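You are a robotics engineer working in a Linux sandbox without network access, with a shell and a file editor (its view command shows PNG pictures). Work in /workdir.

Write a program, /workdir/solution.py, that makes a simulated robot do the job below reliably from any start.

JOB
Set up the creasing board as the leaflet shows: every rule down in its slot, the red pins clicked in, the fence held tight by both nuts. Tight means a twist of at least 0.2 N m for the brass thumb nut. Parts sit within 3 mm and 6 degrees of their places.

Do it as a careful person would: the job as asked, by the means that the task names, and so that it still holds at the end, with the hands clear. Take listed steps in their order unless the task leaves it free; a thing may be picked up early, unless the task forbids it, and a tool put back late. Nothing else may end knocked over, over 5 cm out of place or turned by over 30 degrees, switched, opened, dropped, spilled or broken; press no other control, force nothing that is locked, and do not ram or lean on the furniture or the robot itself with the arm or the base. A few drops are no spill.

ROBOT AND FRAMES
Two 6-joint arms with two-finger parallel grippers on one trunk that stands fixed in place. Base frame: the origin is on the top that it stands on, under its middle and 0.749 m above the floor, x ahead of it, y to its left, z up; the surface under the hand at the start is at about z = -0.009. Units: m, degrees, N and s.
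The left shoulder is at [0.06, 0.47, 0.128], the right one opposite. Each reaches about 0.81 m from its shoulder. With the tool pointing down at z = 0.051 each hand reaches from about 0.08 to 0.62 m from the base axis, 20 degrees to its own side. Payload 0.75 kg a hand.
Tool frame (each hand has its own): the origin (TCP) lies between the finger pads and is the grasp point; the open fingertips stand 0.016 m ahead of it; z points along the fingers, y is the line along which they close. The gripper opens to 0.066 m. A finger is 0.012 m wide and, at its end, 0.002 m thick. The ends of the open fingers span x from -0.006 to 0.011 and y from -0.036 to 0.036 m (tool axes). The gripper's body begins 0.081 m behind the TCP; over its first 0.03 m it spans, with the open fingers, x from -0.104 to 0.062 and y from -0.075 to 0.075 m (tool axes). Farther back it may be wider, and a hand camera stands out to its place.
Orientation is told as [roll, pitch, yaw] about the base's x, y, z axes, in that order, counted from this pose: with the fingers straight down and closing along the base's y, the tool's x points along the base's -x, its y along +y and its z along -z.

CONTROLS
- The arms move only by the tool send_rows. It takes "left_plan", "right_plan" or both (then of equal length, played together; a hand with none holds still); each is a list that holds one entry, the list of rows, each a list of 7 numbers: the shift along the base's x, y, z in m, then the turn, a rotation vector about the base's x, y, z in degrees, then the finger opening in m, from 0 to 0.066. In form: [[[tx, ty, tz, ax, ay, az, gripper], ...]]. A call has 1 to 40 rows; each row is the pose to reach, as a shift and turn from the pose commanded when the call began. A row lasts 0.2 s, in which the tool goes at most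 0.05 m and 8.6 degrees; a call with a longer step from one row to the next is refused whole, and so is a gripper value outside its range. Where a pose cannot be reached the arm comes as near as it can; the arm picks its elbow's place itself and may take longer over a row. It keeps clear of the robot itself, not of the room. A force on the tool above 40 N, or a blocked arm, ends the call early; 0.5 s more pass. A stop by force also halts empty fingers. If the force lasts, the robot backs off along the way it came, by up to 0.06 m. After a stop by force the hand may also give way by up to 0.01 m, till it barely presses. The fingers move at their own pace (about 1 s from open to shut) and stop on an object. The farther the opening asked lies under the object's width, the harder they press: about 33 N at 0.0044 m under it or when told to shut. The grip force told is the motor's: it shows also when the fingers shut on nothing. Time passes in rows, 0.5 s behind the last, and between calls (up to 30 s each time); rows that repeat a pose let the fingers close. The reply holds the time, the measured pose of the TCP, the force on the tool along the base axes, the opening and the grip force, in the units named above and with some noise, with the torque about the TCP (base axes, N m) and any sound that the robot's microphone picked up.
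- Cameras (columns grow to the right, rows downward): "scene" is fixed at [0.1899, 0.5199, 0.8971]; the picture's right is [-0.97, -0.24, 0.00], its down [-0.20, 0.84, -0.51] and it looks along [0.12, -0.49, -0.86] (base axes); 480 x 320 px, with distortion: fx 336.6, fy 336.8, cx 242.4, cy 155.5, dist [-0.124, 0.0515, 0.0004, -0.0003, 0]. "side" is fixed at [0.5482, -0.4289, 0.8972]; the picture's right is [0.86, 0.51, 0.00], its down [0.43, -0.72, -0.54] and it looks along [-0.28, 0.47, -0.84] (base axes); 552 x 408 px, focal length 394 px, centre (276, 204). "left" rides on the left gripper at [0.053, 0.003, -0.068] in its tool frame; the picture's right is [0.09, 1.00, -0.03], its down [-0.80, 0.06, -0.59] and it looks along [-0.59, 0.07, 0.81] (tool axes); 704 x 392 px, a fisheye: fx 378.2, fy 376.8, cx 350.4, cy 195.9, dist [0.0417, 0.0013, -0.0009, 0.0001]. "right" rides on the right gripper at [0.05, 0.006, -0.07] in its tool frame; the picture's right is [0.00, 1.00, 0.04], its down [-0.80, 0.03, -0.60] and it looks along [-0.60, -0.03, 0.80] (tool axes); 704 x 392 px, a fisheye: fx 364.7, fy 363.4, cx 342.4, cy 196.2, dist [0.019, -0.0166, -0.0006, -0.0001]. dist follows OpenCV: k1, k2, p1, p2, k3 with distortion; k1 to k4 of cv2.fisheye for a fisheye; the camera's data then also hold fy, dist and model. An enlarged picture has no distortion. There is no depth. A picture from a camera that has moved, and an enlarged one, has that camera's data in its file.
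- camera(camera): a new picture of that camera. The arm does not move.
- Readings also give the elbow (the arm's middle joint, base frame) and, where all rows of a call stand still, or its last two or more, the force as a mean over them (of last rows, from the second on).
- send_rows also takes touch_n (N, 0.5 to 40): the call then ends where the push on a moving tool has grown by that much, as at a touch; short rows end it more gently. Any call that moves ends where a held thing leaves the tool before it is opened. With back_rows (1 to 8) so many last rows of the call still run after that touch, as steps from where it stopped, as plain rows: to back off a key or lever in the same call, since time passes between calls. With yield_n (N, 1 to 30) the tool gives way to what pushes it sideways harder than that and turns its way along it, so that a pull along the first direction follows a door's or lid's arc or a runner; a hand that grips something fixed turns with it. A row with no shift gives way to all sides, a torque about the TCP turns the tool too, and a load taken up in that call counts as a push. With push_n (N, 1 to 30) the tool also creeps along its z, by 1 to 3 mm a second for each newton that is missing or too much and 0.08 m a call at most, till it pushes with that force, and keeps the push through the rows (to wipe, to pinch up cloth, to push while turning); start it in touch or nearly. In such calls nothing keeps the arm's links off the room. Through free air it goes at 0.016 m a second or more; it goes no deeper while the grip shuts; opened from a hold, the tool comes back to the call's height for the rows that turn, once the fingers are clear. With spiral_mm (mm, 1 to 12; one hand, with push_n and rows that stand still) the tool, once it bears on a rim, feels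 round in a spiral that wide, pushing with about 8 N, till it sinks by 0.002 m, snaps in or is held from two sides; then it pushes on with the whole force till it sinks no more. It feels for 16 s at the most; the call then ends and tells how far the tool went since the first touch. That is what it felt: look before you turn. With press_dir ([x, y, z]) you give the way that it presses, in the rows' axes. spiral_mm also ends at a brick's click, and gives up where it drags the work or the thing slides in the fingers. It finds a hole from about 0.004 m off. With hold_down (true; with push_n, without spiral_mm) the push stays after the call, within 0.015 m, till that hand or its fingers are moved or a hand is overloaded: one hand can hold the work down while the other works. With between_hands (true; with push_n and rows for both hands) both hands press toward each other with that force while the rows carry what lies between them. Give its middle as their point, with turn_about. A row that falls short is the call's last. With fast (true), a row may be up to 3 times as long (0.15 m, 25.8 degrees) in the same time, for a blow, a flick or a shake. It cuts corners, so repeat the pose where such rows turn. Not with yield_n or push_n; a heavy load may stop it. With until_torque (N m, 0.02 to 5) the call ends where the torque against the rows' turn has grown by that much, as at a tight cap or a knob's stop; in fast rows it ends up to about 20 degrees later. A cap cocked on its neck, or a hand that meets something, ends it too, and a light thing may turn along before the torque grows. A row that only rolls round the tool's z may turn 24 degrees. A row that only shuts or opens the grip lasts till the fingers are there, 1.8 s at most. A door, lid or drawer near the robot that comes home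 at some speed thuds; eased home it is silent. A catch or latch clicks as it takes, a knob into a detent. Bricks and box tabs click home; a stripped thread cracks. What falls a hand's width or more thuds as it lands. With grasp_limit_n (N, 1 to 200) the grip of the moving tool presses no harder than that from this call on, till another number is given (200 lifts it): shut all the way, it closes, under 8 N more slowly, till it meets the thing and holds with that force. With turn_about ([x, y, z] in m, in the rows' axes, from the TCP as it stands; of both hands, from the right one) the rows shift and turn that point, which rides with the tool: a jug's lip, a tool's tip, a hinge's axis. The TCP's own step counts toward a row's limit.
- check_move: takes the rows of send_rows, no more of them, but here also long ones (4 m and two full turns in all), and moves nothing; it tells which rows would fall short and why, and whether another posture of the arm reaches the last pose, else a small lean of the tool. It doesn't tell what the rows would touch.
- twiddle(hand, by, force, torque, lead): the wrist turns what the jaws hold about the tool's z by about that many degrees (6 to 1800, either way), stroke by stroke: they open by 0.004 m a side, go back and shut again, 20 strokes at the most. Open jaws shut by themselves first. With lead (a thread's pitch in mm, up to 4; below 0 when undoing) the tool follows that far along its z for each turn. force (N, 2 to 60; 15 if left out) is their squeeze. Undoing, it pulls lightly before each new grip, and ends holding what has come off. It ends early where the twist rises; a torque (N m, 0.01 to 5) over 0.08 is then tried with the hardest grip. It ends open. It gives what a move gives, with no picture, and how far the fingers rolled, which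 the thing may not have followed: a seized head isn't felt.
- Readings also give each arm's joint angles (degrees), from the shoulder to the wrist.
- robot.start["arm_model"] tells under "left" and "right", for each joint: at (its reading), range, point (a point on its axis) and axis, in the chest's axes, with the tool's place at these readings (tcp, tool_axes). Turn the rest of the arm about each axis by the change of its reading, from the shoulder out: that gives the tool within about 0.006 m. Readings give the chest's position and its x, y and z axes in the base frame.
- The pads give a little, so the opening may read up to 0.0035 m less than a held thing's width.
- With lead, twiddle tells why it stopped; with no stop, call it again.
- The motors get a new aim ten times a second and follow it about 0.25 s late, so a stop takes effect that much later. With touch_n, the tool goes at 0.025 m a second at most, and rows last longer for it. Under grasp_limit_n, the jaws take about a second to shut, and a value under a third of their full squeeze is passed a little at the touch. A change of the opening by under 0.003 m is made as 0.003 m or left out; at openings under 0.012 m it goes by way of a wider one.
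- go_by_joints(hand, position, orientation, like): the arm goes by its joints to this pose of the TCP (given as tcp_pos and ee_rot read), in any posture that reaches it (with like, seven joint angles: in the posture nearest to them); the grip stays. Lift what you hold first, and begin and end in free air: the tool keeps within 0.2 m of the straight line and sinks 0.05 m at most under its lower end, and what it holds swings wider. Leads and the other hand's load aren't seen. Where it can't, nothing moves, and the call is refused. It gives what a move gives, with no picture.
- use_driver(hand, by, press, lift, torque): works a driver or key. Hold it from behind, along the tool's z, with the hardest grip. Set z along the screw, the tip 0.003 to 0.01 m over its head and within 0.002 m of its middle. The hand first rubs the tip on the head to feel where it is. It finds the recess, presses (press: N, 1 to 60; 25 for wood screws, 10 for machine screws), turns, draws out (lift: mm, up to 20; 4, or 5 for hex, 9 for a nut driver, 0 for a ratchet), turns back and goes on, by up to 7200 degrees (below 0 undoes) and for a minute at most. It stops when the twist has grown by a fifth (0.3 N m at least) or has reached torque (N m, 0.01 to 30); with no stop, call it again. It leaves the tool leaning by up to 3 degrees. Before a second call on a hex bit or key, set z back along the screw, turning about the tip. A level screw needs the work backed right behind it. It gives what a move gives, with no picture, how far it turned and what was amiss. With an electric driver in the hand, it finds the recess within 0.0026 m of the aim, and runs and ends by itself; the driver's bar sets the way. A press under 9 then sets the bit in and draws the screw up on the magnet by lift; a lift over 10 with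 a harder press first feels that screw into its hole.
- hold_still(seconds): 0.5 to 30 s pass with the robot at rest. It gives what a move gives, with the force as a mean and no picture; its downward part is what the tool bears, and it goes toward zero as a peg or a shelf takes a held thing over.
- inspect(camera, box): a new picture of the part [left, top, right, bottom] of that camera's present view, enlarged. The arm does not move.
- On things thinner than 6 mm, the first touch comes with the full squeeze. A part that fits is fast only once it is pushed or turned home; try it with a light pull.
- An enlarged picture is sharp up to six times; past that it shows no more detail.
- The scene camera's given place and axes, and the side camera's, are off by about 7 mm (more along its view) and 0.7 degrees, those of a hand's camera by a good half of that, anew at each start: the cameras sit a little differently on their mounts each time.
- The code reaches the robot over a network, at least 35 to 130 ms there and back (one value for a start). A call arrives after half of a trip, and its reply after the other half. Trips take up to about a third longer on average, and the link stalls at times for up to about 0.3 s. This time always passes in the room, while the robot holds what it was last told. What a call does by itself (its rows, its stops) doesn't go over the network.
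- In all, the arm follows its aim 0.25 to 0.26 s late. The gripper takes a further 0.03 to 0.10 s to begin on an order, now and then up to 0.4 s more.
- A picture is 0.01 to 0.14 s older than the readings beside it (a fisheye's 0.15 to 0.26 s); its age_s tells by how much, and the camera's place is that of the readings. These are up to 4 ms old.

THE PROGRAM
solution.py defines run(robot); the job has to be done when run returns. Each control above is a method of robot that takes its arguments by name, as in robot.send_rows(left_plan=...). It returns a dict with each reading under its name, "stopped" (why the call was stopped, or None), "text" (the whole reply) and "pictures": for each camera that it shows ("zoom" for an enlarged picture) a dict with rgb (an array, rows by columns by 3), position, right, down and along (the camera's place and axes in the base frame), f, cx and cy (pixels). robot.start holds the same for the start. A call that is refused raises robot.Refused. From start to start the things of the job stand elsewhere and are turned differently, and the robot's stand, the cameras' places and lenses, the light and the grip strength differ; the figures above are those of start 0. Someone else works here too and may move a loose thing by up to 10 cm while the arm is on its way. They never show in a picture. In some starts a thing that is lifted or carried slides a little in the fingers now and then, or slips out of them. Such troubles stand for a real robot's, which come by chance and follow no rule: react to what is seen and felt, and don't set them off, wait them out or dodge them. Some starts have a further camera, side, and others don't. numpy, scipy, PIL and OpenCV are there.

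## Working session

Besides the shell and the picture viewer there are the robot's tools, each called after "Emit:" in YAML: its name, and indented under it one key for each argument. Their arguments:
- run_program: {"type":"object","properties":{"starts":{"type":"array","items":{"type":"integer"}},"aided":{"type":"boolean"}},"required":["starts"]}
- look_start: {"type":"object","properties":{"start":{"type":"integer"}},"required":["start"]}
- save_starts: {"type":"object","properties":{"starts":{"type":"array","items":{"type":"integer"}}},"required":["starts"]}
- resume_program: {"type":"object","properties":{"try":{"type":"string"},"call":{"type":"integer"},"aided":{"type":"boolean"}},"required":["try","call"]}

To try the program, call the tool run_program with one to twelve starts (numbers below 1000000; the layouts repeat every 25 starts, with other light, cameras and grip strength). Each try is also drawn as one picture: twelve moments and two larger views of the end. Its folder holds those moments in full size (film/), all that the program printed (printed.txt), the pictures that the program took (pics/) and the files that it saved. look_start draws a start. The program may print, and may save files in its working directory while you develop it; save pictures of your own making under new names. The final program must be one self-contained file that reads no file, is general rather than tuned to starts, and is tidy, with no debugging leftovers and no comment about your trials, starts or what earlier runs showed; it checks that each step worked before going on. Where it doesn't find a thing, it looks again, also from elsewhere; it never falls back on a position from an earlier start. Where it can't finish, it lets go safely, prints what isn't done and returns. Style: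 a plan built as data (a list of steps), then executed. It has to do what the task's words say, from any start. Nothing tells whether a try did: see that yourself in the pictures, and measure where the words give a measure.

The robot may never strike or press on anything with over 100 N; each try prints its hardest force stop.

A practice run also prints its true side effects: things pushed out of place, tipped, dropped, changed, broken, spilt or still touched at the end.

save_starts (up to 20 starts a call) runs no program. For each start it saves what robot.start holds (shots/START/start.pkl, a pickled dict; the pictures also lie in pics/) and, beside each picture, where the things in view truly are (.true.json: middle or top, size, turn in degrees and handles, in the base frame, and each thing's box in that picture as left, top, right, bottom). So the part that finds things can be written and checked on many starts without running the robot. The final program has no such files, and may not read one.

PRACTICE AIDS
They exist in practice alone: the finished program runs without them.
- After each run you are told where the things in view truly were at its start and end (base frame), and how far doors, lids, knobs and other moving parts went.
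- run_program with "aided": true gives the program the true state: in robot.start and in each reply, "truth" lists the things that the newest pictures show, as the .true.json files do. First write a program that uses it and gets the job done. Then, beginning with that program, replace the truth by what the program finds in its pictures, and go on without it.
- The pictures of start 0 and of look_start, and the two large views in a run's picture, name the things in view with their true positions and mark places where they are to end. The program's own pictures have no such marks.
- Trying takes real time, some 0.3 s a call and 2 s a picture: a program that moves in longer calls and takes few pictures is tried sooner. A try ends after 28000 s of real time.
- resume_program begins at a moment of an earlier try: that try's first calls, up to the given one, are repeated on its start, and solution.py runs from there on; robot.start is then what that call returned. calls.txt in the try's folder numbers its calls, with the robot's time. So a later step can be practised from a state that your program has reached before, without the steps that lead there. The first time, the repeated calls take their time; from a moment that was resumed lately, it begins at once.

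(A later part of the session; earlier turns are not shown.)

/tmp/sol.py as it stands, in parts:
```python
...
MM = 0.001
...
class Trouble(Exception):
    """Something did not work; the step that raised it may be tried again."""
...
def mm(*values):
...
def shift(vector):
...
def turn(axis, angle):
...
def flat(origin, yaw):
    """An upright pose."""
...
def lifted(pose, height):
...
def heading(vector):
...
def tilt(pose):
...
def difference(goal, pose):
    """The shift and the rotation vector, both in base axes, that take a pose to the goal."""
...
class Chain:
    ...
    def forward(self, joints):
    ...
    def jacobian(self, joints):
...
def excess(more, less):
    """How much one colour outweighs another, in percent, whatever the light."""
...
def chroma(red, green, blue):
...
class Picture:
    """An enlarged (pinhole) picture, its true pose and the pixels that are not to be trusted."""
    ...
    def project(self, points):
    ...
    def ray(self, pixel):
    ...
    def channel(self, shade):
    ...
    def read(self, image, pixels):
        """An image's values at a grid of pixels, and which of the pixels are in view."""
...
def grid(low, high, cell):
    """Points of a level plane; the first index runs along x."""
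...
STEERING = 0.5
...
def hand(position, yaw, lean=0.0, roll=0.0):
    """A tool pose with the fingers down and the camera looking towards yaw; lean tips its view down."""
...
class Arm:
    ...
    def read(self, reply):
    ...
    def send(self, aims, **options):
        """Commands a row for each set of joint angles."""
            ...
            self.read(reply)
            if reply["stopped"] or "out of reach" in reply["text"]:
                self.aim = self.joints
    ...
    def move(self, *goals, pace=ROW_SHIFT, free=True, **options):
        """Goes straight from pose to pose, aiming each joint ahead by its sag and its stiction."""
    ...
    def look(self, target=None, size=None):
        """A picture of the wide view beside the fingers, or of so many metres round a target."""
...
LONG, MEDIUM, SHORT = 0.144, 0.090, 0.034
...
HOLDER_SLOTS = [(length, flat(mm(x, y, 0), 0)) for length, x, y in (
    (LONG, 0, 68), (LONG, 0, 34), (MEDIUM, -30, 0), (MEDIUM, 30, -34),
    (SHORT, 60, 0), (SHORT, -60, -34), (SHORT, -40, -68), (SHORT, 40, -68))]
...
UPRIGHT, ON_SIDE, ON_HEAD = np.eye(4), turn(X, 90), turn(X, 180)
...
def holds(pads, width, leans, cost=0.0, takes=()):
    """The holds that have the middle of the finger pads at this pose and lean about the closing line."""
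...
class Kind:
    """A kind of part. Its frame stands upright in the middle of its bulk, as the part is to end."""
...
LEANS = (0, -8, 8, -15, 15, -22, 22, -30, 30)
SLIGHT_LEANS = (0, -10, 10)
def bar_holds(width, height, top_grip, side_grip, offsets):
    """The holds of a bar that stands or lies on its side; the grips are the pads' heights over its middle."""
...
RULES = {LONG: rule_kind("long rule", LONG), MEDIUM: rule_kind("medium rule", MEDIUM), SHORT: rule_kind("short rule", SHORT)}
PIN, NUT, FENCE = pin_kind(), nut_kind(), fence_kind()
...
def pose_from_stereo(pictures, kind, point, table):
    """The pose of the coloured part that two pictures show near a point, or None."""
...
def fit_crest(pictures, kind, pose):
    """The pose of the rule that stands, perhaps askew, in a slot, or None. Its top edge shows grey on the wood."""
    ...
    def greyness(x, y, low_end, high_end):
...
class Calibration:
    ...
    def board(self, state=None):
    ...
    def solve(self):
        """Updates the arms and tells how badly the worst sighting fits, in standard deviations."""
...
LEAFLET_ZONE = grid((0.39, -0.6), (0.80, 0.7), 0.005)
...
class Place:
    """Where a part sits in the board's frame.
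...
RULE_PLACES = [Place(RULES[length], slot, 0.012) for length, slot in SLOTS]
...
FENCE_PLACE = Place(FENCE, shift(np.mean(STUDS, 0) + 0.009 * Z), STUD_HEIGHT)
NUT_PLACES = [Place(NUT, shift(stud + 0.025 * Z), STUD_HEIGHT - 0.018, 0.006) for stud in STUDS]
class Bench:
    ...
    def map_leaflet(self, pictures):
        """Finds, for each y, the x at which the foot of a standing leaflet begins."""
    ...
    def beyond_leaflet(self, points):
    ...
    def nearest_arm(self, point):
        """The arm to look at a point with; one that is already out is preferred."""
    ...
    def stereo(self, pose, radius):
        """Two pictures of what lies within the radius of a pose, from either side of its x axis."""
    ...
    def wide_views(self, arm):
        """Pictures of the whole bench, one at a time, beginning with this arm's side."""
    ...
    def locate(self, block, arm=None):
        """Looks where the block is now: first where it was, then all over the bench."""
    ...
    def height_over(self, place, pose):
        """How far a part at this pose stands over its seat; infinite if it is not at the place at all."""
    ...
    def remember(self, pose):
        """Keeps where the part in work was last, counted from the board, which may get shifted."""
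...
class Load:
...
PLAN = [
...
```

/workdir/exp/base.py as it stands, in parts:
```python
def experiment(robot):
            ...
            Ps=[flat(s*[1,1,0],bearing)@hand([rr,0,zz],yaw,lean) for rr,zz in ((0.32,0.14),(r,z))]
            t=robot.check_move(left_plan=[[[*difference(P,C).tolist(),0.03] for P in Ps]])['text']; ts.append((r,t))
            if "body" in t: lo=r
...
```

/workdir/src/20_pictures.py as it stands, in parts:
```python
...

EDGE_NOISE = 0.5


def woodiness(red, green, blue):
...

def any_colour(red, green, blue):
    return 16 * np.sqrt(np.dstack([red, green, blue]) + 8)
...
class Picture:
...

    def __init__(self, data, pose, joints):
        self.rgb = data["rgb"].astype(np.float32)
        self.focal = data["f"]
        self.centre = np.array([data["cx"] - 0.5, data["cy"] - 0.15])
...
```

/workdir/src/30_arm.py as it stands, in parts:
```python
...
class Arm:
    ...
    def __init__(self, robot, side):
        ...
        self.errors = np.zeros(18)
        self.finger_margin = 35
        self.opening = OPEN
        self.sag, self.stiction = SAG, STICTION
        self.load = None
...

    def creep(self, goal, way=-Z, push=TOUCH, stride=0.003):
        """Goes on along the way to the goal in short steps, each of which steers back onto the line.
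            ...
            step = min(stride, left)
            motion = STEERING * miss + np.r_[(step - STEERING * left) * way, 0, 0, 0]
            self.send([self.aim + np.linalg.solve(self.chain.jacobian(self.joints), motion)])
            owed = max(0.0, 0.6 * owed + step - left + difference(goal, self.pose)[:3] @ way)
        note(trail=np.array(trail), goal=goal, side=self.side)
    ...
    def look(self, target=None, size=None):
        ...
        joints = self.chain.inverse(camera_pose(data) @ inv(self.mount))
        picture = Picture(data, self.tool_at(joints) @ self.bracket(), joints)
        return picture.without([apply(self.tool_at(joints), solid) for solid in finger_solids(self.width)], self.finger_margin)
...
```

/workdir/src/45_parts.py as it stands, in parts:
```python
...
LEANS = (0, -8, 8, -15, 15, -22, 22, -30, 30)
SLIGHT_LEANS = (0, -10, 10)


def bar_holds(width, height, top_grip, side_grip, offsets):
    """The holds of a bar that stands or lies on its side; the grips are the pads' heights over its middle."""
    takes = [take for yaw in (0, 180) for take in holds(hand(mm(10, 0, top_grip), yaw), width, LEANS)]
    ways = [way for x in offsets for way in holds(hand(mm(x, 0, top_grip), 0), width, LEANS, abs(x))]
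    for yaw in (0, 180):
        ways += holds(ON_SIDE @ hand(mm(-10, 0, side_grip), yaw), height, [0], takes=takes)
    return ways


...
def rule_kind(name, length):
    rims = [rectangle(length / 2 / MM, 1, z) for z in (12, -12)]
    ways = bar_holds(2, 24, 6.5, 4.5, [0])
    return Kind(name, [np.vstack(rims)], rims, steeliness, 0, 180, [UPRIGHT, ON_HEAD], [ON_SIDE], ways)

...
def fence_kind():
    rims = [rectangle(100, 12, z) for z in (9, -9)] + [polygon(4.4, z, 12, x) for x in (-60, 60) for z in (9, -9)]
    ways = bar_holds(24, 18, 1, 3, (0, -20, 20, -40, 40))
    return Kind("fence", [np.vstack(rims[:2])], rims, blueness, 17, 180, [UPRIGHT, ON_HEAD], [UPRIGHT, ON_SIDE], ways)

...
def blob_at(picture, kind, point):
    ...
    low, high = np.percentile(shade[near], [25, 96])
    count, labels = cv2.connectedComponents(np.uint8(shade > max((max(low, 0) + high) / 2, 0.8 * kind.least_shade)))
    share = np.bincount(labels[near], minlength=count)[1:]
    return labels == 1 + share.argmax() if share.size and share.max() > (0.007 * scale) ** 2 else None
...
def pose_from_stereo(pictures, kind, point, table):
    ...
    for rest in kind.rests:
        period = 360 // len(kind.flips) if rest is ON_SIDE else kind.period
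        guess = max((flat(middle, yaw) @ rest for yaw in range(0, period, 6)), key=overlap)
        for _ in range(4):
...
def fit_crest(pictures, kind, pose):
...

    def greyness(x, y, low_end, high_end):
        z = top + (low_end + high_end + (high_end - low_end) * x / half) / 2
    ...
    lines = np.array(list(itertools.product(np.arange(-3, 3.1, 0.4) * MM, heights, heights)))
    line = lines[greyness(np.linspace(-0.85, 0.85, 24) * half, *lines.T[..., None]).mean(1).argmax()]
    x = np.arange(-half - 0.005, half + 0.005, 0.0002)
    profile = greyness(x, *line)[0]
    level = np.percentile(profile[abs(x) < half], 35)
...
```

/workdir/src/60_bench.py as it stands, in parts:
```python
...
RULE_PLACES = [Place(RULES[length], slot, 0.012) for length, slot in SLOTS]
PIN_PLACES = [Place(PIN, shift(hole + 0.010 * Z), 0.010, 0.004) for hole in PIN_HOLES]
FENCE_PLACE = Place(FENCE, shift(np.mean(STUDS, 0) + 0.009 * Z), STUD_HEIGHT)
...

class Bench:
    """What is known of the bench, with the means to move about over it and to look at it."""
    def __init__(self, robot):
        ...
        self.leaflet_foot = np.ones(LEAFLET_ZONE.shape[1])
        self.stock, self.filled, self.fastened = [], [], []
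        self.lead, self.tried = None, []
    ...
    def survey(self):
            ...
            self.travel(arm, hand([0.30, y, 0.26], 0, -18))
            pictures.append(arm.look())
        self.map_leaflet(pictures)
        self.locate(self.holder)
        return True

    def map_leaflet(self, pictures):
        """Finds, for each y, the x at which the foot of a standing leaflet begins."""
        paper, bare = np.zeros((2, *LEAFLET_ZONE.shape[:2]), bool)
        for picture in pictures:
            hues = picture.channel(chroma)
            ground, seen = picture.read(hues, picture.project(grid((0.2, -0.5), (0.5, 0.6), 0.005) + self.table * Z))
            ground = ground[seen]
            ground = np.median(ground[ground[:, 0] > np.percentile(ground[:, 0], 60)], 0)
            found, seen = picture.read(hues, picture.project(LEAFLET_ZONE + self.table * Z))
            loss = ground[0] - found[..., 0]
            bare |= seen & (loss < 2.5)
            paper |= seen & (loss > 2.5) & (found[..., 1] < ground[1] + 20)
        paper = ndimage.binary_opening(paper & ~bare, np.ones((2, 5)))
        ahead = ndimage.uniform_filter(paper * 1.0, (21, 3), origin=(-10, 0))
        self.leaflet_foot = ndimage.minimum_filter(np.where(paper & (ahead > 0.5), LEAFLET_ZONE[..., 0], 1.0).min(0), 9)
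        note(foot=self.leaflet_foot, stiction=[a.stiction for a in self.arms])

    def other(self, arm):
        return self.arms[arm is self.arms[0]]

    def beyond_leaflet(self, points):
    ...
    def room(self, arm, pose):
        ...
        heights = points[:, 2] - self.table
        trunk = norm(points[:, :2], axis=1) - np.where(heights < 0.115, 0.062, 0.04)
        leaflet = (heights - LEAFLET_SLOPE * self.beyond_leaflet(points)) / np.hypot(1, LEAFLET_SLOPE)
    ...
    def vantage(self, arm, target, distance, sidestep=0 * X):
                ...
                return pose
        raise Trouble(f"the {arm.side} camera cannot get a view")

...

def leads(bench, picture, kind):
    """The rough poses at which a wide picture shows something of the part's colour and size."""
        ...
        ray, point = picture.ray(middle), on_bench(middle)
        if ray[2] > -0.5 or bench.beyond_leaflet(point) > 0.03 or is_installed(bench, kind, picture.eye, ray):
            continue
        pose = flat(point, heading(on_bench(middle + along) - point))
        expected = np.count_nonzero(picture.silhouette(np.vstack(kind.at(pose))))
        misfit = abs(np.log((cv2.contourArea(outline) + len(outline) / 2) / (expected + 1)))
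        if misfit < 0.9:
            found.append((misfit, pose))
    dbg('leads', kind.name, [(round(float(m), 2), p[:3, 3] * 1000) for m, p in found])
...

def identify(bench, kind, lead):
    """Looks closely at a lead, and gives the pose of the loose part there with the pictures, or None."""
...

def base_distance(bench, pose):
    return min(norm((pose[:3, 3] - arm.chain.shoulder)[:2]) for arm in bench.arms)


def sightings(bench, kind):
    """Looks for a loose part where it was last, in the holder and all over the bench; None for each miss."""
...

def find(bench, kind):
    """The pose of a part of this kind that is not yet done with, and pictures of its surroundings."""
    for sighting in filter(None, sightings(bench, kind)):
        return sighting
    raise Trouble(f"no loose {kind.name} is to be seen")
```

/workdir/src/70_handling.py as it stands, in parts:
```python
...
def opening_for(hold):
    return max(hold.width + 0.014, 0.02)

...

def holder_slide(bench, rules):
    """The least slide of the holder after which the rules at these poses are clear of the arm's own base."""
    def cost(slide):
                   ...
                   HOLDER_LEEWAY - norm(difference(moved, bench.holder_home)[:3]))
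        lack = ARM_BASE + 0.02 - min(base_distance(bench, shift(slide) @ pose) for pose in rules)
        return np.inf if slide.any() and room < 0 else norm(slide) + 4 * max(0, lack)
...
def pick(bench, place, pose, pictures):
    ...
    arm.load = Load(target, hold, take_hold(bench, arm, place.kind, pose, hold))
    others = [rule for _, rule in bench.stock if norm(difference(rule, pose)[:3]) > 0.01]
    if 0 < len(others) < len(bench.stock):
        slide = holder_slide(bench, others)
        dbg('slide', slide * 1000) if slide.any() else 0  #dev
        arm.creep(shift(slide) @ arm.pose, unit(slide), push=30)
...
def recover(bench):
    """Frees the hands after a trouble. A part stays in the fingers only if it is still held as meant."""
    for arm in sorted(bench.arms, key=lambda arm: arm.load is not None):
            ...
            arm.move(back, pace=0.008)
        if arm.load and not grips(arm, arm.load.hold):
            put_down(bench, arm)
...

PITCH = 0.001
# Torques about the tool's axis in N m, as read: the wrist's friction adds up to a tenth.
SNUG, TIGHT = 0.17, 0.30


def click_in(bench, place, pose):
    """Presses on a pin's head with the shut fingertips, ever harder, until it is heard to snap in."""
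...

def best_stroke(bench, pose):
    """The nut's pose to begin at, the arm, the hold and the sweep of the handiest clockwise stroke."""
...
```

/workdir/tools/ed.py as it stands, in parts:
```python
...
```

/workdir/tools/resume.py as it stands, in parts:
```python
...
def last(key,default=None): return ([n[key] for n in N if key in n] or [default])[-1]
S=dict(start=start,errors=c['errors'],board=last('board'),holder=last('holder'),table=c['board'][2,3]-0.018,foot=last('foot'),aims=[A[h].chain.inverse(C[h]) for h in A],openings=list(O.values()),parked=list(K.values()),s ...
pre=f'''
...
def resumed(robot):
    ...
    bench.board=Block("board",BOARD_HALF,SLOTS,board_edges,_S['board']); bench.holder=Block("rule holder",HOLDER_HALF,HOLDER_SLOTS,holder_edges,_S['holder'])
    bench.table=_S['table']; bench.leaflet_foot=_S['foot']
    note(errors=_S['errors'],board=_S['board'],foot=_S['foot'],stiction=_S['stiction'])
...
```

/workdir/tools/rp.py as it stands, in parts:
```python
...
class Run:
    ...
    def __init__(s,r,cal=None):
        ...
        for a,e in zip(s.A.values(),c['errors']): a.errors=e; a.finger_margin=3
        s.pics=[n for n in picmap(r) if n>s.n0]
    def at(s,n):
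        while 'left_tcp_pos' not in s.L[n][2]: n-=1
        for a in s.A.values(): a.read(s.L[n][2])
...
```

```bash
cd /workdir/runs && for r in 019_start1 019_start19 020_start0 020_start13 020_start14 020_start5 021_start13 025_start0; do echo "== $r $(tail -1 $r/dbg.txt | cut -c1-40)"; grep -v creep $r/dbg.txt | grep -B3 "STOP.*left the tool" | cut -c1-130; done; for r in 018* 020_start2 020_start22 025_start15; do echo $r $(grep -c close $r/dbg.txt) $(tail -1 $r/dbg.txt | cut -c1-40); done
```

```text
== 019_start1  242 cpu 8.79
 218 turn 2355 [  0.72  -7.13 -17.67  -1.06   0.49   1.79] [ 4.6 -0.3  6.3] [-0.03  0.37  0.44] 21.50
 219 turn 2385 [  0.25  -6.52 -18.81  -1.13   0.54   0.9 ] [ 2.7 -1.2  4.7] [-0.07  0.36  0.28] 16.60
 220    ! {'stopped in row 5 (right hand)': 'the held thing left the tool; the commanded pose is now the measured one'}
 220    STOP stopped in row 5 (right hand): the held thing left the tool; the commanded pose is now the measured one
== 019_start19  360 cpu 11.04
 206 turn 2190 [-5.65  2.67 -2.83  0.18  0.2   2.19] [ -6.5 -11.8  -0.5] [ 0.24 -0.05  0.24] 24.80
 207 turn 2220 [-8.11  8.93 -2.13  1.57 -0.37  1.39] [ 1.3 10.6 -0.2] [-0.15  0.17  0.07] 17.00
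 208    ! {'stopped in row 4 (right hand)': 'the held thing left the tool; the commanded pose is now the measured one'}
 208    STOP stopped in row 4 (right hand): the held thing left the tool; the commanded pose is now the measured one
--
 354 turn 2190 [  0.34  -0.31 -13.06  -0.03   0.03   0.77] [ -5.  -10.5  -0.6] [0.28 0.   0.19] 23.00
 355 turn 2220 [ -5.68   0.19 -13.69  -0.46   0.26   1.7 ] [-10.3 -18.2   2.5] [0.25 0.03 0.26] 22.60
 356    ! {'stopped in row 8 (right hand)': 'the held thing left the tool; the commanded pose is now the measured one'}
 356    STOP stopped in row 8 (right hand): the held thing left the tool; the commanded pose is now the measured one
== 020_start0  882 cpu 34.79
 799 close 25.10 [-0.33  0.53 -2.1   0.06  0.1   0.08]
 800    ! {'stops so far': '1, the hardest at 48 N'}
 801    ! {'stops so far': '1, the hardest at 48 N', 'stopped in row 5 (left hand)': 'the held thing left the tool; the commanded 
 801    STOP stopped in row 5 (left hand): the held thing left the tool; the commanded pose is now the measured one
== 020_start13  821 cpu 32.88
 793 nut 0.97 [-0.62 -0.47  0.1   0.01 -0.06  0.63]
 795 close 25.20 [ 0.25  0.05 -0.58  0.01  0.21  0.05]
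 796    ! {'stopped in row 22 (left hand)': 'the held thing left the tool; the commanded pose is now the measured one'}
 796    STOP stopped in row 22 (left hand): the held thing left the tool; the commanded pose is now the measured one
== 020_start14 1024 cpu 38.84
 876 nut 0.05 [ 0.55  0.95  0.08 -0.    0.01 -0.06]
 878 close 25.90 [-7.08  0.41 -1.38 -0.19 -0.32 -0.35]
 879    ! {'stopped in row 19 (right hand)': 'the held thing left the tool; the commanded pose is now the measured one'}
 879    STOP stopped in row 19 (right hand): the held thing left the tool; the commanded pose is now the measured one
== 020_start5  827 cpu 30.93
 813 hover 69 0.95 [ 0.33 -0.43  0.47 -0.11 -0.32  0.06]
 821 close 25.10 [-1.73  0.06 -1.87  0.28 -0.24  0.06]
 822    ! {'stopped in row 6 (left hand)': 'the held thing left the tool; the commanded pose is now the measured one'}
 822    STOP stopped in row 6 (left hand): the held thing left the tool; the commanded pose is now the measured one
== 021_start13   44 cpu 0.30
  41 t 108 lag [ 1.71 -0.36 -0.69  0.75 -0.88  0.51] pose [ -13.63    3.92   -0.16   -0.53    3.1  -108.75] [-0.21 -0.05  0.  ] [-
  43 t 111 lag [ 2.11 -0.33 -0.86  0.76 -1.46  1.01] pose [ -16.55    6.39   -0.62   -0.29    3.95 -111.64] [0.13 0.1  0.07] [-12.
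  44    ! {'stopped in row 1 (left hand)': 'the held thing left the tool; the commanded pose is now the measured one'}
  44    STOP stopped in row 1 (left hand): the held thing left the tool; the commanded pose is now the measured one
== 025_start0  722 cpu 54.14
  70 leg 18.54 left 2 place
  72 crest long rule 23.495445 1.10 [ 1.4   0.75 -3.  ]
  82 close 1.00 [-0.42 -0.08 -1.21  0.06  0.02 -0.29]
  83    STOP stopped in row 6 (left hand): the held thing left the tool; the commanded pose is now the measured one
--
 133 leg 52.32 right 10 place
 135 hover 28 0.90 [ 0.46 -0.31 -0.14  0.   -0.   -0.03]
 146 close 23.50 [-0.02 -0.06 -1.16  0.21 -0.   -0.1 ]
 147    STOP stopped in row 3 (right hand): the held thing left the tool; the commanded pose is now the measured one
--
 161 leg 61.49 right 9 place
 163 hover 35 0.92 [ 0.55 -0.82 -0.3  -0.   -0.01 -0.01]
 173 close 23.50 [-0.2  -0.3  -1.27 -0.06 -0.32 -0.09]
 174    STOP stopped in row 3 (right hand): the held thing left the tool; the commanded pose is now the measured one
--
 201 close 23.50 [ 0.19  0.54 -1.75 -0.11 -0.16 -0.11]
 204 load 23.50 19 0.83 [ 0.39  1.98  0.28 -0.07 -0.04  0.14]
 206 offered 24 0.48 [-0.    1.12 -0.   -0.1   0.    0.23]
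 213    STOP stopped in row 1 (right hand): the held thing left the tool; the commanded pose is now the measured one
018_start13 0 153 cpu 9.33
018_start19 0 150 cpu 8.85
018_start3 0 176 cpu 9.22
020_start2 23 1030 cpu 35.36
020_start22 18 1021 cpu 40.84
025_start15 4 579 cpu 21.27
```

```bash
cd /workdir/tools && cat > _t3.py <<'E'
from rp import *
import rp; rp.ECHO=False
for r in ('025_start19','025_start15','025_start0','025_start21'):
    L=log(r)
    for n,(name,k,rep) in enumerate(L):
        t=rep.get('text','')
        if 'out of reach' in t or 'refused' in rep or (rep.get('stopped') and 'left the tool' not in rep['stopped']):
            h='left' if 'left_plan' in k or k.get('hand')=='left' else 'right'
            m=n-1
            while h+'_tcp_pos' not in L[m][2]: m-=1
            i=t.find('out of reach')
            print(r,n,h,L[m][2][h+'_tcp_pos'],L[m][2][h+'_ee_rot'],'->',rep.get(h+'_tcp_pos'),rep.get(h+'_ee_rot'),len(k.get(h+'_plan',[[]])[0]),rep.get('refused') or rep['stopped'] or t[max(0,i-30):i+260].replace('\n',' '))
E
python3 _t3.py; grep TROUBLE ../runs/025_start15/dbg.txt ../runs/025_start19/dbg.txt | cut -c1-150
```

```text
025_start19 428 right [0.2327, -0.0506, 0.1189] [-0.1, 1.1, 75.7] -> [0.0333, -0.0411, 0.1348] [-3.4, 11.4, -171.8] 27 41, -0.345, 0.407] right hand out of reach, approached as far as the arm can: row 19 (row 19: the arm would meet the robot's body; short by 0.011 m and 3.0 degrees) right joints allow a turn about the tool's z of: [10.0, 0.0] chest position: [0.0002, 0.0, 0.1279] chest axes: [[1.0, 0.0, 0.
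025_start19 545 right [0.2386, -0.2062, 0.2622] [0.9, 5.4, 167.1] -> [0.0375, -0.0581, 0.1716] [2.0, 12.7, -149.0] 20 , -0.3668, 0.4159] right hand out of reach, approached as far as the arm can: row 12 (row 12: the arm would meet the robot's body; short by 0.007 m and 1.0 degrees) right joints allow a turn about the tool's z of: [40.0, 0.0] chest position: [0.0002, 0.0, 0.1279] chest axes: [[1.0, 0.0, 0.
../runs/025_start15/dbg.txt: 122 TROUBLE the fingers did not get the long rule
../runs/025_start15/dbg.txt: 149 TROUBLE the taking hand was held up
../runs/025_start15/dbg.txt: 175 TROUBLE the taking hand was held up
../runs/025_start15/dbg.txt: 203 TROUBLE the fingers did not get the long rule
../runs/025_start15/dbg.txt: 230 TROUBLE the taking hand was held up
../runs/025_start15/dbg.txt: 258 TROUBLE the taking hand was held up
../runs/025_start15/dbg.txt: 286 TROUBLE the taking hand was held up
../runs/025_start15/dbg.txt: 320 TROUBLE the fingers did not get the long rule
../runs/025_start15/dbg.txt: 346 TROUBLE the taking hand was held up
../runs/025_start15/dbg.txt: 373 TROUBLE the taking hand was held up
../runs/025_start15/dbg.txt: 401 TROUBLE the taking hand was held up
../runs/025_start15/dbg.txt: 430 TROUBLE the taking hand was held up
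../runs/025_start15/dbg.txt: 458 TROUBLE the taking hand was held up
../runs/025_start15/dbg.txt: 488 TROUBLE the taking hand was held up
../runs/025_start15/dbg.txt: 516 TROUBLE the taking hand was held up
../runs/025_start15/dbg.txt: 543 TROUBLE the taking hand was held up
../runs/025_start19/dbg.txt: 428 TROUBLE the right arm: out of reach
../runs/025_start19/dbg.txt: 545 TROUBLE the right arm: out of reach
```

```bash
cd /workdir/tools && cat > _e.py <<'E'
from ed import *
import ed
edit('20')
rep('''def any_colour(''','''def greyness(red, green, blue):
    """High for what is neither green like the bench nor warm or blue like the other things."""
    return np.minimum(6 * (BENCH_GREEN - excess(green, (red + blue) / 2)), 3 * (20 - abs(excess(red, blue) + 3)))


def any_colour(''')
rep('EDGE_NOISE = 0.5\n','EDGE_NOISE = 0.5\nBENCH_GREEN = 5.5\n')
rep('''    def __init__(self, data, pose, joints):
        self.rgb = data["rgb"].astype(np.float32)
''','''    def __init__(self, data, balance, pose, joints):
        self.rgb = np.float32(data["rgb"] * balance)
''')
edit('30')
rep('Picture(data, self.tool_at','Picture(data, self.balance, self.tool_at')
rep('''        self.finger_margin = 35
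''','''        self.finger_margin = 35
        self.balance = np.ones(3)
''')
rep('''            motion = STEERING * miss + np.r_[(step - STEERING * left) * way, 0, 0, 0]
            self.send([self.aim + np.linalg.solve(self.chain.jacobian(self.joints), motion)])
''','''            self.nudge(STEERING * miss + np.r_[(step - STEERING * left) * way, 0, 0, 0])
''')
rep('''    def creep(self''','''    def nudge(self, motion):
        """Adds a small shift and turn to the pose that is commanded."""
        self.send([self.aim + np.linalg.solve(self.chain.jacobian(self.joints + self.errors[6:12]), motion)])

    def creep(self''')
edit('45')
rep('''def bar_holds(width, height, top_grip, side_grip, offsets):
    """The holds of a bar that stands or lies on its side; the grips are the pads' heights over its middle."""
    takes = [take for yaw in (0, 180) for take in holds(hand(mm(10, 0, top_grip), yaw), width, LEANS)]
    ways = [way for x in offsets for way in holds(hand(mm(x, 0, top_grip), 0), width, LEANS, abs(x))]
    for yaw in (0, 180):
        ways += holds(ON_SIDE @ hand(mm(-10, 0, side_grip), yaw), height, [0], takes=takes)
    return ways
''','''def bar_holds(length, width, height, top_grip, side_grip, offsets):
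    """The holds of a bar that stands or lies on its side; the grips are the pads' heights over its middle."""
    ways = [way for x in offsets for way in holds(hand(mm(x, 0, top_grip), 0), width, LEANS, abs(x))]
    for x in np.unique(np.minimum([HANDS_APART, 38, 54], length / 2 - 5)):
        takes = [take for yaw in (0, 180) for take in holds(hand(mm(min(x - HANDS_APART, 0), 0, top_grip), yaw), width, LEANS)]
        for yaw in (0, 180):
            ways += holds(ON_SIDE @ hand(mm(x, 0, side_grip), yaw), height, SLIGHT_LEANS, x / 4, takes)
    return ways
''')
rep('SLIGHT_LEANS = (0, -10, 10)\n','SLIGHT_LEANS = (0, -10, 10)\nHANDS_APART = 24\n')
rep('''    ways = bar_holds(2, 24, 6.5, 4.5, [0])
    return Kind(name, [np.vstack(rims)], rims, steeliness, 0, 180, [UPRIGHT, ON_HEAD], [ON_SIDE], ways)''',
'''    ways = bar_holds(length / MM, 2, 24, 6.5, 3, [0])
    rests = [ON_SIDE, turn(Y, heading([length, 0.02])) @ ON_SIDE, turn(X, 55)]
    return Kind(name, [np.vstack(rims)], rims, greyness, 15, 180, [UPRIGHT, ON_HEAD], rests, ways)''')
rep('''    ways = bar_holds(24, 18, 1, 3, (0, -20, 20, -40, 40))
    return Kind("fence", [np.vstack(rims[:2])], rims, blueness, 17, 180, [UPRIGHT, ON_HEAD], [UPRIGHT, ON_SIDE], ways)''',
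'''    ways = bar_holds(200, 24, 18, 1, 3, (0, -20, 20, -40, 40))
    rests = [turn(Y, slope) @ rest for slope in (0, 8) for rest in (UPRIGHT, ON_SIDE)]
    return Kind("fence", [np.vstack(rims[:2])], rims, blueness, 17, 180, [UPRIGHT, ON_HEAD], rests, ways)''')
rep('''        period = 360 // len(kind.flips) if rest is ON_SIDE else kind.period
''','''        period = kind.period if abs(rest[2, 2]) > 0.999 else 360
''')
rep('''    count, labels = cv2.connectedComponents(np.uint8(shade > max((max(low, 0) + high) / 2, 0.8 * kind.least_shade)))
''','''    mask = np.uint8(shade > max((max(low, 0) + high) / 2, 0.8 * kind.least_shade))
    brush = cv2.getStructuringElement(cv2.MORPH_ELLIPSE, (int(0.004 * scale) | 1,) * 2)
    count, labels = cv2.connectedComponents(cv2.morphologyEx(mask, cv2.MORPH_OPEN, brush))
''')
ed.s=ed.s.replace('def greyness(x, y, low_end','def ridge(x, y, low_end').replace('lines[greyness(','lines[ridge(').replace('profile = greyness(','profile = ridge('); rep('def ridge','def ridge')
edit('60')
rep('''PIN_PLACES = [Place(PIN, shift(hole + 0.010 * Z), 0.010, 0.004)''','''HOLDER_PLACES = [Place(RULES[length], lifted(slot, 0.003)) for length, slot in HOLDER_SLOTS]
PIN_PLACES = [Place(PIN, shift(hole + 0.010 * Z), 0.010, 0.0055)''')
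rep('self.stock, self.filled, self.fastened = [], [], []','self.stock, self.filled, self.fastened = list(HOLDER_PLACES), [], []')
rep('''            pictures.append(arm.look())
        self.map_leaflet(pictures)
        self.locate(self.holder)
        return True
''','''            pictures.append(arm.look())
            red, green, blue = self.bench_colour(pictures[-1])
            arm.balance[1] *= 1 + (BENCH_GREEN - excess(green, (red + blue) / 2)) / 48
        self.map_leaflet(pictures)
        self.locate(self.holder)
        self.orient_holder()
        note(balance=[a.balance for a in self.arms], holder_home=self.holder_home, holder=self.holder.pose)
        return True

    def bench_colour(self, picture):
        colours, seen = picture.read(cv2.blur(picture.rgb, (5, 5)), picture.project(grid((0.2, -0.5), (0.5, 0.6), 0.005) + self.table * Z))
        colours = colours[seen]
        greenness = excess(colours[:, 1], colours[:, 0])
        return np.median(colours[greenness > np.percentile(greenness, 60)], 0)

    def orient_holder(self):
        """The holder's outline does not tell which way round it is; the long rule in its first slot does."""
        place = HOLDER_PLACES[0]
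        for pose in (self.holder.pose, self.holder.pose @ turn(Z, 180)):
            slot = pose @ place.pose
            if fit_crest(self.stereo(slot, place.kind.radius), place.kind, slot) is not None:
                self.holder_home = self.holder.pose = pose
                return
        raise Trouble("the rule holder shows no long rule")
''')
rep('''            hues = picture.channel(chroma)
            ground, seen = picture.read(hues, picture.project(grid((0.2, -0.5), (0.5, 0.6), 0.005) + self.table * Z))
            ground = ground[seen]
            ground = np.median(ground[ground[:, 0] > np.percentile(ground[:, 0], 60)], 0)
            found, seen = picture.read(hues, picture.project(LEAFLET_ZONE + self.table * Z))
''','''            ground = chroma(*self.bench_colour(picture))[0, 0]
            found, seen = picture.read(picture.channel(chroma), picture.project(LEAFLET_ZONE + self.table * Z))
''')
rep('''        trunk = norm(points[:, :2], axis=1) - np''','''        trunk = norm((points[:, :2] * [1, arm.mirror]).clip(0), axis=1) - np''')
rep('''class Bench:''','''class NoView(Trouble):
    """There is no room for the hand to look at a place."""


class Bench:''')
rep('raise Trouble(f"the {arm.side} camera cannot get a view")','raise NoView(f"the {arm.side} camera cannot get a view")')
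a=ed.s.index('def identify('); b=ed.s.index('def find(')
rep(ed.s[a:b],'''def slots(block, places, kind):
    return [block.pose @ place.pose for place in places if place.kind is kind]


def free_slots(bench, kind):
    return slots(bench.board, [place for place in RULE_PLACES if place not in bench.filled], kind)


def identify(bench, kind, lead):
    """Looks closely at a lead, and gives the pose of the loose part there with the pictures, or None."""
    point = lead[:3, 3]
    if kind.period < 180:
        lead = flat(point, heading(point - bench.nearest_arm(point).chain.shoulder))
    try:
        pictures = bench.stereo(lead, kind.radius)
    except NoView:
        return None
    for slot in free_slots(bench, kind) + slots(bench.holder, HOLDER_PLACES, kind):
        pose = fit_crest(pictures, kind, slot) if norm(slot[:3, 3] - point) < 0.025 else None
        if pose is not None:
            return pose, []
    pose = pose_from_stereo(pictures, kind, point, bench.table)
    if pose is None or is_installed(bench, kind, pose[:3, 3], Z):
        return None
    bench.remember(pose)
    return at_rest(bench, kind, pose), pictures


def whereabouts(bench, kind):
    """The leads to follow for a loose part: where it was last, in the holder, and all over the bench."""
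    arm, stock = bench.arms[1], []
    if bench.lead is not None:
        bench.locate(bench.board)
        lead, bench.lead = bench.board.pose @ bench.lead, None
        yield lead
        arm = bench.nearest_arm(lead[:3, 3])
    if kind in RULES.values():
        bench.locate(bench.holder)
        stock = sorted(slots(bench.holder, bench.stock, kind), key=lambda slot: base_distance(bench, slot))
        if len(stock) >= len(free_slots(bench, kind)):
            yield from stock
        yield from slots(bench.holder, [place for place in HOLDER_PLACES if place not in bench.stock], kind)
        yield from free_slots(bench, kind)
    refuted = []
    for picture in bench.wide_views(arm):
        for lead in leads(bench, picture, kind):
            if sum(norm(lead[:3, 3] - point) < 0.02 for point in refuted) < 2:
                yield lead
                refuted.append(lead[:3, 3])
    yield from stock


''')
rep('''    for sighting in filter(None, sightings(bench, kind)):
        return sighting
''','''    for lead in whereabouts(bench, kind):
        sighting = identify(bench, kind, lead)
        if sighting:
            return sighting
''')
rep('''def leads(''','''def base_distance(bench, pose):
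    return min(norm((pose[:3, 3] - arm.chain.shoulder)[:2]) for arm in bench.arms)


def leads(''')
rep('''        if ray[2] > -0.5 or bench.beyond_leaflet(point) > 0.03 or is_installed(bench, kind, picture.eye, ray):
            continue
        pose = flat(point, heading(on_bench(middle + along) - point))
''','''        pose = flat(point, heading(on_bench(middle + along) - point))
        within_reach = 0.13 < base_distance(bench, pose) < 0.75 and bench.beyond_leaflet(point) < 0.03
        if ray[2] > -0.5 or not within_reach or is_installed(bench, kind, picture.eye, ray):
            continue
''')
edit('70')
rep('return max(hold.width + 0.014, 0.02)','return max(hold.width + (0.010 if hold.takes else 0.014), 0.02)')
rep('''def holder_slide(bench, rules):
    """The least slide of the holder after which the rules at these poses are clear of the arm's own base."""''','''def holder_slide(bench):
    """The least slide of the holder after which the rules in it are clear of the arm's own base."""''')
rep('min(base_distance(bench, shift(slide) @ pose) for pose in rules)','min(base_distance(bench, moved @ place.pose) for place in bench.stock)')
rep('''    others = [rule for _, rule in bench.stock if norm(difference(rule, pose)[:3]) > 0.01]
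    if 0 < len(others) < len(bench.stock):
        slide = holder_slide(bench, others)
''','''    count = len(bench.stock)
    bench.stock = [slot for slot in bench.stock if slot.kind is not place.kind or hold.takes
                   or norm(difference(bench.holder.pose @ slot.pose, pose)[:3]) > 0.02]
    if 0 < len(bench.stock) < count:
        slide = holder_slide(bench)
''')
rep('''A part stays in the fingers only if it is still held as meant."""''','''A part that is still held as meant is kept for two more tries."""''')
rep('if arm.load and not grips(arm, arm.load.hold):','if arm.load and not (grips(arm, arm.load.hold) and bench.setbacks % 3):')
rep('''PITCH = 0.001
# Torques about the tool's axis in N m, as read: the wrist's friction adds up to a tenth.
SNUG, TIGHT = 0.17, 0.30
''','''PITCH = 0.001
# By so much the fingers are pressed apart when they ride up on the corners of a nut that no longer turns.
RIDE_UP = 0.00035
# Torques about the tool's axis in N m, as read: the wrist's friction adds up to a tenth.
SNUG, TIGHT, FIRM = 0.17, 0.32, 0.40
''')
a=ed.s.index('def best_stroke(')
rep(ed.s[a:],'''def best_stroke(bench, pose, snug):
    """The nut's pose to begin at, the arm, the hold and the sweep of the handiest clockwise stroke.

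    A loose nut asks for a long stroke, a snug one for an upright hand.
    """
    best = NO_WAY
    poses = [pose @ turn(Z, -angle) for angle in range(0, 360, 15)]
    for arm, hold in itertools.product(bench.arms, NUT.holds):
        costs, lean = [awkwardness(bench, arm, pose @ hold.tool) for pose in poses], 180 - tilt(hold.tool)
        for begin, steps in itertools.product(range(0, len(poses), 2), range(2, 21)):
            cost = np.roll(costs, -begin)[:steps + 1].max() + (lean if snug else 180 / steps) + 3 * arm.parked
            best = min(best, (cost, (poses[begin], arm, hold, 15 * steps)), key=first)
    if best[1] is None:
        raise Trouble("no hand can turn the thumb nut")
    return best[1]


def screwed(pose, centre, angle):
    """A pose after a clockwise turn down the thread."""
    return flat(centre - angle / 360 * PITCH * Z, -angle) @ shift(-centre) @ pose


def felt_twist(arm):
    return -arm.torque @ arm.chain.forward(arm.joints)[:3, 2]


def run_down(arm, centre, sweep, slack):
    """Turns the gripped nut, feeling it once the slack is used up. Tells how far, and whether it came snug."""
    begin, width, angle, snug = arm.pose, arm.width, 0.0, False
    while angle < sweep and not snug:
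        end = min(max(slack, angle + 15), sweep)
        angles = np.linspace(end, angle, int((end - angle) // 30) + 1, endpoint=False)[::-1]
        arm.move(*(screwed(begin, centre, angle) for angle in angles), free=False)
        angle, snug = end, felt_twist(arm) > SNUG or arm.width > width + RIDE_UP
        dbg('   turn', angle, felt_twist(arm), arm.width * 1000) if snug else 0  #dev
    return angle, snug


def wring(arm, centre):
    """Turns the gripped nut bit by bit until it is firm or the fingers slip, and tells the twist that it bore."""
    width, twists = arm.width, [0.0, 0.0]
    while len(twists) < 15 and min(twists[-2:]) < FIRM and arm.width < width + RIDE_UP:
        arm.nudge(difference(screwed(arm.pose, centre, 3 if twists[-1] < TIGHT else 1.5), arm.pose))
        twists.append(felt_twist(arm))
        dbg('   wring', twists[-1], arm.width * 1000, arm.aim - arm.joints, arm.force)
    return np.minimum(twists[1:], twists[:-1]).max()


def screw_tight(bench, place, pose):
    """Runs a nut down its stud, stroke by stroke, and wrings it until it has been felt to be tight at two grips."""
    slack, snug, proofs = (bench.height_over(place, pose) - 0.0018) / PITCH * 360, False, 0
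    for _ in range(60):
        pose, arm, hold, sweep = best_stroke(bench, flat(pose[:3, 3], heading(pose[:3, 0])), snug)
        grip = take_hold(bench, arm, NUT, pose, hold)
        centre = (arm.pose @ grip)[:3, 3]
        if snug:
            borne = wring(arm, centre)
            snug, proofs = borne > SNUG, proofs + (borne > TIGHT)
        else:
            turned, snug = run_down(arm, centre, sweep, slack)
            slack -= turned
        pose = arm.pose @ grip
        dbg('stroke', arm.side, NUT.holds.index(hold), sweep, slack, snug, proofs, (pose - bench.board.pose @ place.pose)[:3, 3] * 1000, arm.force)
        release(arm)
        if proofs == 2:
            return
    raise Trouble("the thumb nut does not come tight")
''')
edit('/workdir/tools/resume.py')
rep("stiction=last('stiction'))","stiction=last('stiction'),balance=last('balance'),home=last('holder_home',last('holder')),filled=last('filled',[]),stock=last('stock'))")
rep("""    bench.table=_S['table']""","""    if _S['balance'] is not None:
        for a,b in zip(bench.arms,_S['balance']): a.balance=b
    bench.holder_home=_S['home']; bench.filled=[(RULE_PLACES + PIN_PLACES + [FENCE_PLACE] + NUT_PLACES)[i] for i in _S['filled']]; bench.fastened=list(bench.filled)
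    if _S['stock'] is not None: bench.stock=[HOLDER_PLACES[i] for i in _S['stock']]
    note(balance=[a.balance for a in bench.arms],holder_home=_S['home'],holder=_S['holder'],filled=_S['filled'])
    bench.table=_S['table']""")
edit('70')
rep('''    if 0 < len(bench.stock) < count:''','''    note(stock=[HOLDER_PLACES.index(p) for p in bench.stock])
    if 0 < len(bench.stock) < count:''')
edit('/workdir/tools/rp.py')
rep("""        s.pics=[n""","""        for a,b in zip(s.A.values(),([n['balance'] for n in s.N if 'balance' in n] or [[np.ones(3),np.ones(3)]])[-1]): a.balance=b
        s.pics=[n""")
E
python3 _e.py && cd .. && python3 build.py && cd tools && cat > _t3.py <<'E'
from rp import *
def bench_of(R):
    b=Bench(R.R); b.arms=list(R.A.values()); b.board.pose=R.board; b.table=R.table
    f=[n for n in R.N if 'foot' in n][0]; b.leaflet_foot=f['foot']
    ns=[n for n in R.pics if n<=f['n']][-2:]; ps=[]
    for n in ns:
        p=R.pic(n); ps.append(p); r,g,bl=b.bench_colour(p); R.arm.balance[1]*=1+(BENCH_GREEN-excess(g,(r+bl)/2))/48
        r,g,bl=b.bench_colour(R.pic(n)); print(n,R.arm.balance,r,g,bl,excess(g,(r+bl)/2))
    b.map_leaflet(ps); print('foot diff',np.abs(b.leaflet_foot-f['foot']).round(3).max(), (b.leaflet_foot!=f['foot']).mean())
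    return b
if __name__=='__main__':
  for r in ('025_start15','025_start19','025_start21'): bench_of(Run(r))
  R=Run('025_start0'); b=bench_of(R); k=RULES[LONG]; ims=[]
  for n in (93,95,111,121,123):
    p=R.pic(n); ims.append(up(gray(p.channel(greyness),-10,40)))
    if n>100: leads(b,p,k); leads(b,p,RULES[MEDIUM]); leads(b,p,RULES[SHORT])
  ps=[R.pic(93),R.pic(95)]; t=time.time(); P=pose_from_stereo(ps,k,mm(338,285,6),R.table); print(time.time()-t)
  ims.append(up(dots(u8(ps[0].rgb),ps[0].project(k.at(P)[0]),r=3)))
  mont(ims,3,'/workdir/v/a.png',0.6)
E
python3 _t3.py
```

```text
1956 lines
56 [1.   0.95 1.  ] 130.8725 145.67755 129.13937 5.4475207
60 [1.   0.99 1.  ] 146.9818 151.67258 123.48625 5.4995613
foot diff 0.555 0.019230769230769232
60 [1.   0.97 1.  ] 98.14299 112.30121 101.75235 5.508852
64 [1.   0.95 1.  ] 94.616684 112.619934 105.986755 5.476669
foot diff 0.565 0.03076923076923077
56 [1.   0.99 1.  ] 74.77757 88.36894 82.291405 5.497076
60 [1.   0.98 1.  ] 93.378265 114.77348 110.963104 5.5047474
foot diff 0.61 0.011538461538461539
56 [1. 1. 1.] 124.44757 137.21643 120.11844 5.500352
60 [1.   0.98 1.  ] 122.6125 136.1353 120.03016 5.4977174
foot diff 0.61 0.06538461538461539
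   0 leads long rule [(0.64, array([345.82, 283.46,   3.44]))]
   0 leads medium rule []
   0 leads short rule []
   0 leads long rule []
   0 leads medium rule []
   0 leads short rule []
   0 leads long rule []
   0 leads medium rule []
   0 leads short rule []
   0 stereo long rule [1.57 1.26 1.35] 0.64 [345.58 283.67   8.52] tilt 90.50
1.478926658630371
```

View /workdir/v/a.png

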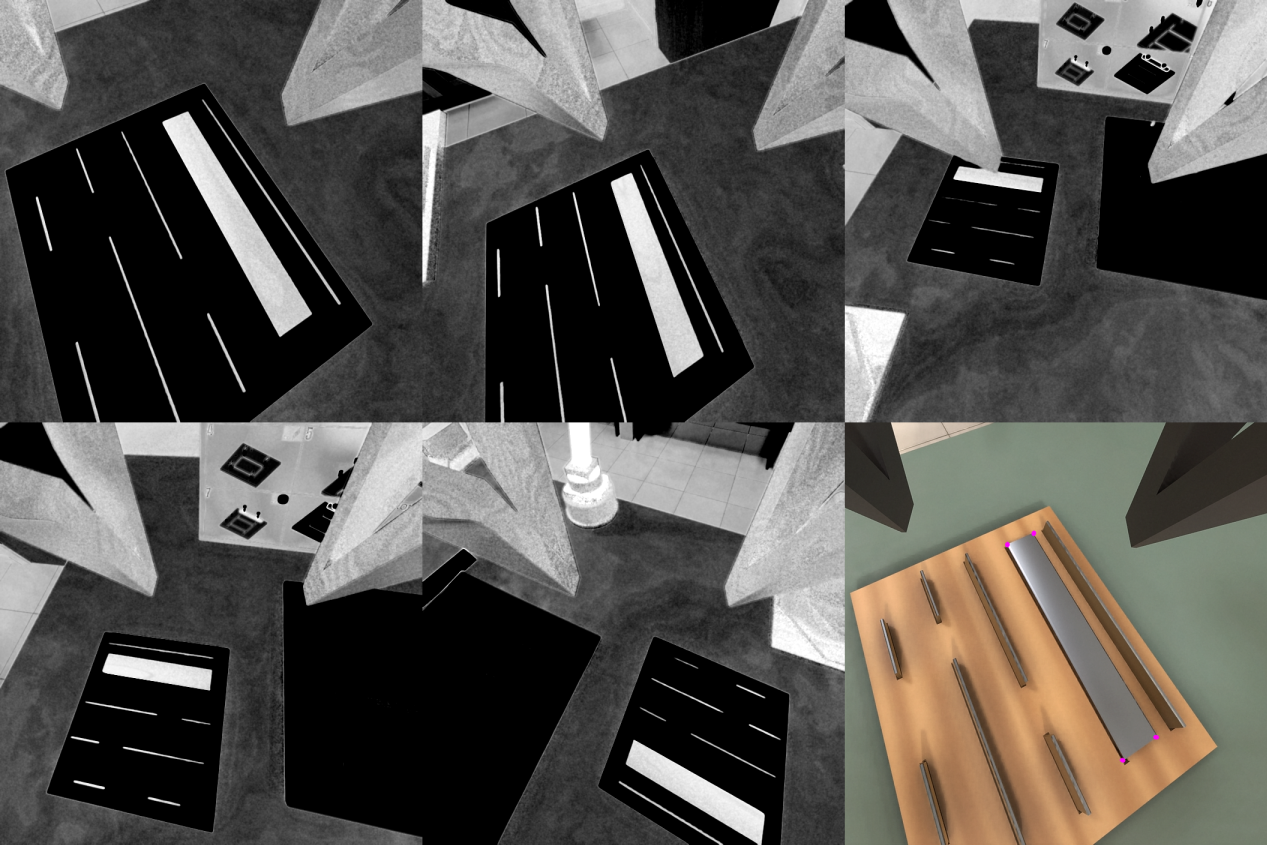

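```bash
cd /workdir/tools && python3 - <<'E'
from ed import *
edit('60')
rep('np.vstack(kind.at(pose))))\n        misfit','np.vstack(kind.at(pose @ kind.rests[0]))))\n        misfit')
E
cat > _t4.py <<'E'
from _t3 import *
def runs_(f):
    y=LEAFLET_ZONE[0,:,1]; return ' '.join(f'{a*1000:.0f}:{b*1000:.0f}' for a,b in zip(y[::6],f[::6]) if b<1)
for r in ('025_start15','025_start19','025_start21','025_start0'):
    R=Run(r); b=bench_of(R); f=[n for n in R.N if 'foot' in n][0]['foot']
    print(' old',runs_(f)); print(' new',runs_(b.leaflet_foot))
for n in (111,121,123): leads(b,R.pic(n),RULES[LONG])
E
python3 _t4.py | grep -v "^[56]"
```

```text
foot diff 0.555 0.019230769230769232
 old -600:545 -570:545 -480:395 -450:390 -420:390 -240:740 -210:585 -180:585 -150:585 -120:735 -90:595 -60:595 -30:595 0:600 30:705 60:640 90:615 120:615 150:615 180:615 210:620 240:625 540:390 570:390 600:390 630:415 660:445
 new -600:545 -570:545 -480:395 -450:390 -420:390 -240:740 -210:585 -180:585 -150:585 -120:735 -90:595 -60:595 -30:595 0:600 30:705 60:640 90:615 120:615 150:615 180:615 210:620 240:620 540:390 570:390 600:390 630:415
foot diff 0.565 0.03076923076923077
 old -600:600 -570:555 -540:545 -510:540 -480:540 -450:540 -420:390 -390:390 -360:390 -330:390 -300:390 0:770 30:475 60:475 90:475 120:475 150:475 180:475 210:480 240:480 270:480 300:480 330:485 360:485 390:485 420:485 450:595 480:650 510:730 540:760 630:435 660:440
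 new -600:605 -570:555 -540:540 -510:540 -480:540 -450:540 -420:390 -390:390 -360:390 -330:390 -300:390 0:770 30:475 60:475 90:475 120:475 150:475 180:475 210:480 240:480 270:480 300:480 330:480 360:485 390:485 420:485 450:595 480:650 510:730 540:760 630:435
foot diff 0.61 0.011538461538461539
 old -600:520 -570:520 -540:520 -510:520 -420:390 -390:390 -300:690 -270:575 -240:555 -210:555 -180:555 -150:555 -120:560 -90:560 -60:560 -30:700 30:675 60:675 90:650 120:565 150:565 180:570
 new -600:520 -570:520 -540:520 -510:520 -420:390 -390:390 -300:690 -270:570 -240:555 -210:555 -180:555 -150:555 -120:560 -90:560 -60:560 -30:700 30:675 60:675 90:650 120:565 150:565 180:570
foot diff 0.61 0.06538461538461539
 old -450:765 -420:765 -390:770 -360:770 -330:770 -210:670 -180:530 -150:530 -120:530 -90:535 -60:535 -30:540 0:540 30:615 60:640 90:550 120:550 150:555 180:560 210:560 240:565 270:570 480:390 510:390 540:390 570:390 600:390 630:400 660:430 690:465
 new -450:765 -420:765 -390:770 -360:770 -330:770 -210:675 -180:530 -150:530 -120:530 -90:535 -60:535 -30:540 0:540 30:615 60:640 90:555 120:555 150:555 180:560 210:560 240:565 270:570 510:390 540:390 570:390 600:390 630:400 660:430 690:465
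   0 leads long rule [(0.14, array([345.82, 283.46,   3.44]))]
   0 leads long rule [(0.03, array([344.88, 282.7 ,   3.44]))]
   0 leads long rule [(0.03, array([347.2 , 292.04,   3.44]))]
```

```bash
cd /workdir/tools && python3 - <<'E'
from ed import *
edit('60')
rep('''        self.leaflet_foot = ndimage.minimum_filter(np.where(paper & (ahead > 0.5), LEAFLET_ZONE[..., 0], 1.0).min(0), 9)
''','''        foot = np.where(paper & (ahead > 0.5), LEAFLET_ZONE[..., 0], 1.0).min(0)
        self.leaflet_foot = ndimage.minimum_filter(ndimage.grey_opening(foot, 37), 9)
''')
E
cd .. && cat > exp/flat.py <<'E'
def experiment(robot):
    global ROUNDS
    ROUNDS = 6
    bench = resumed(robot)
    bench.stock.remove(HOLDER_PLACES[1])
    bench.remember(bench.holder.pose @ HOLDER_PLACES[1].pose)
    print(persist(bench, advance, PLAN[0], RULE_PLACES[0]))
E
python3 tools/resume.py exp/flat.py 025_start0 88; sed -n 86,91p runs/025_start0/calls.txt | cut -c1-120
```

```text
ok 1984
86 144.9 s send_rows
87 148.6 s send_rows
88 149.5 s go_by_joints
89 151.1 s send_rows
90 156.0 s send_rows
91 156.4 s inspect
```

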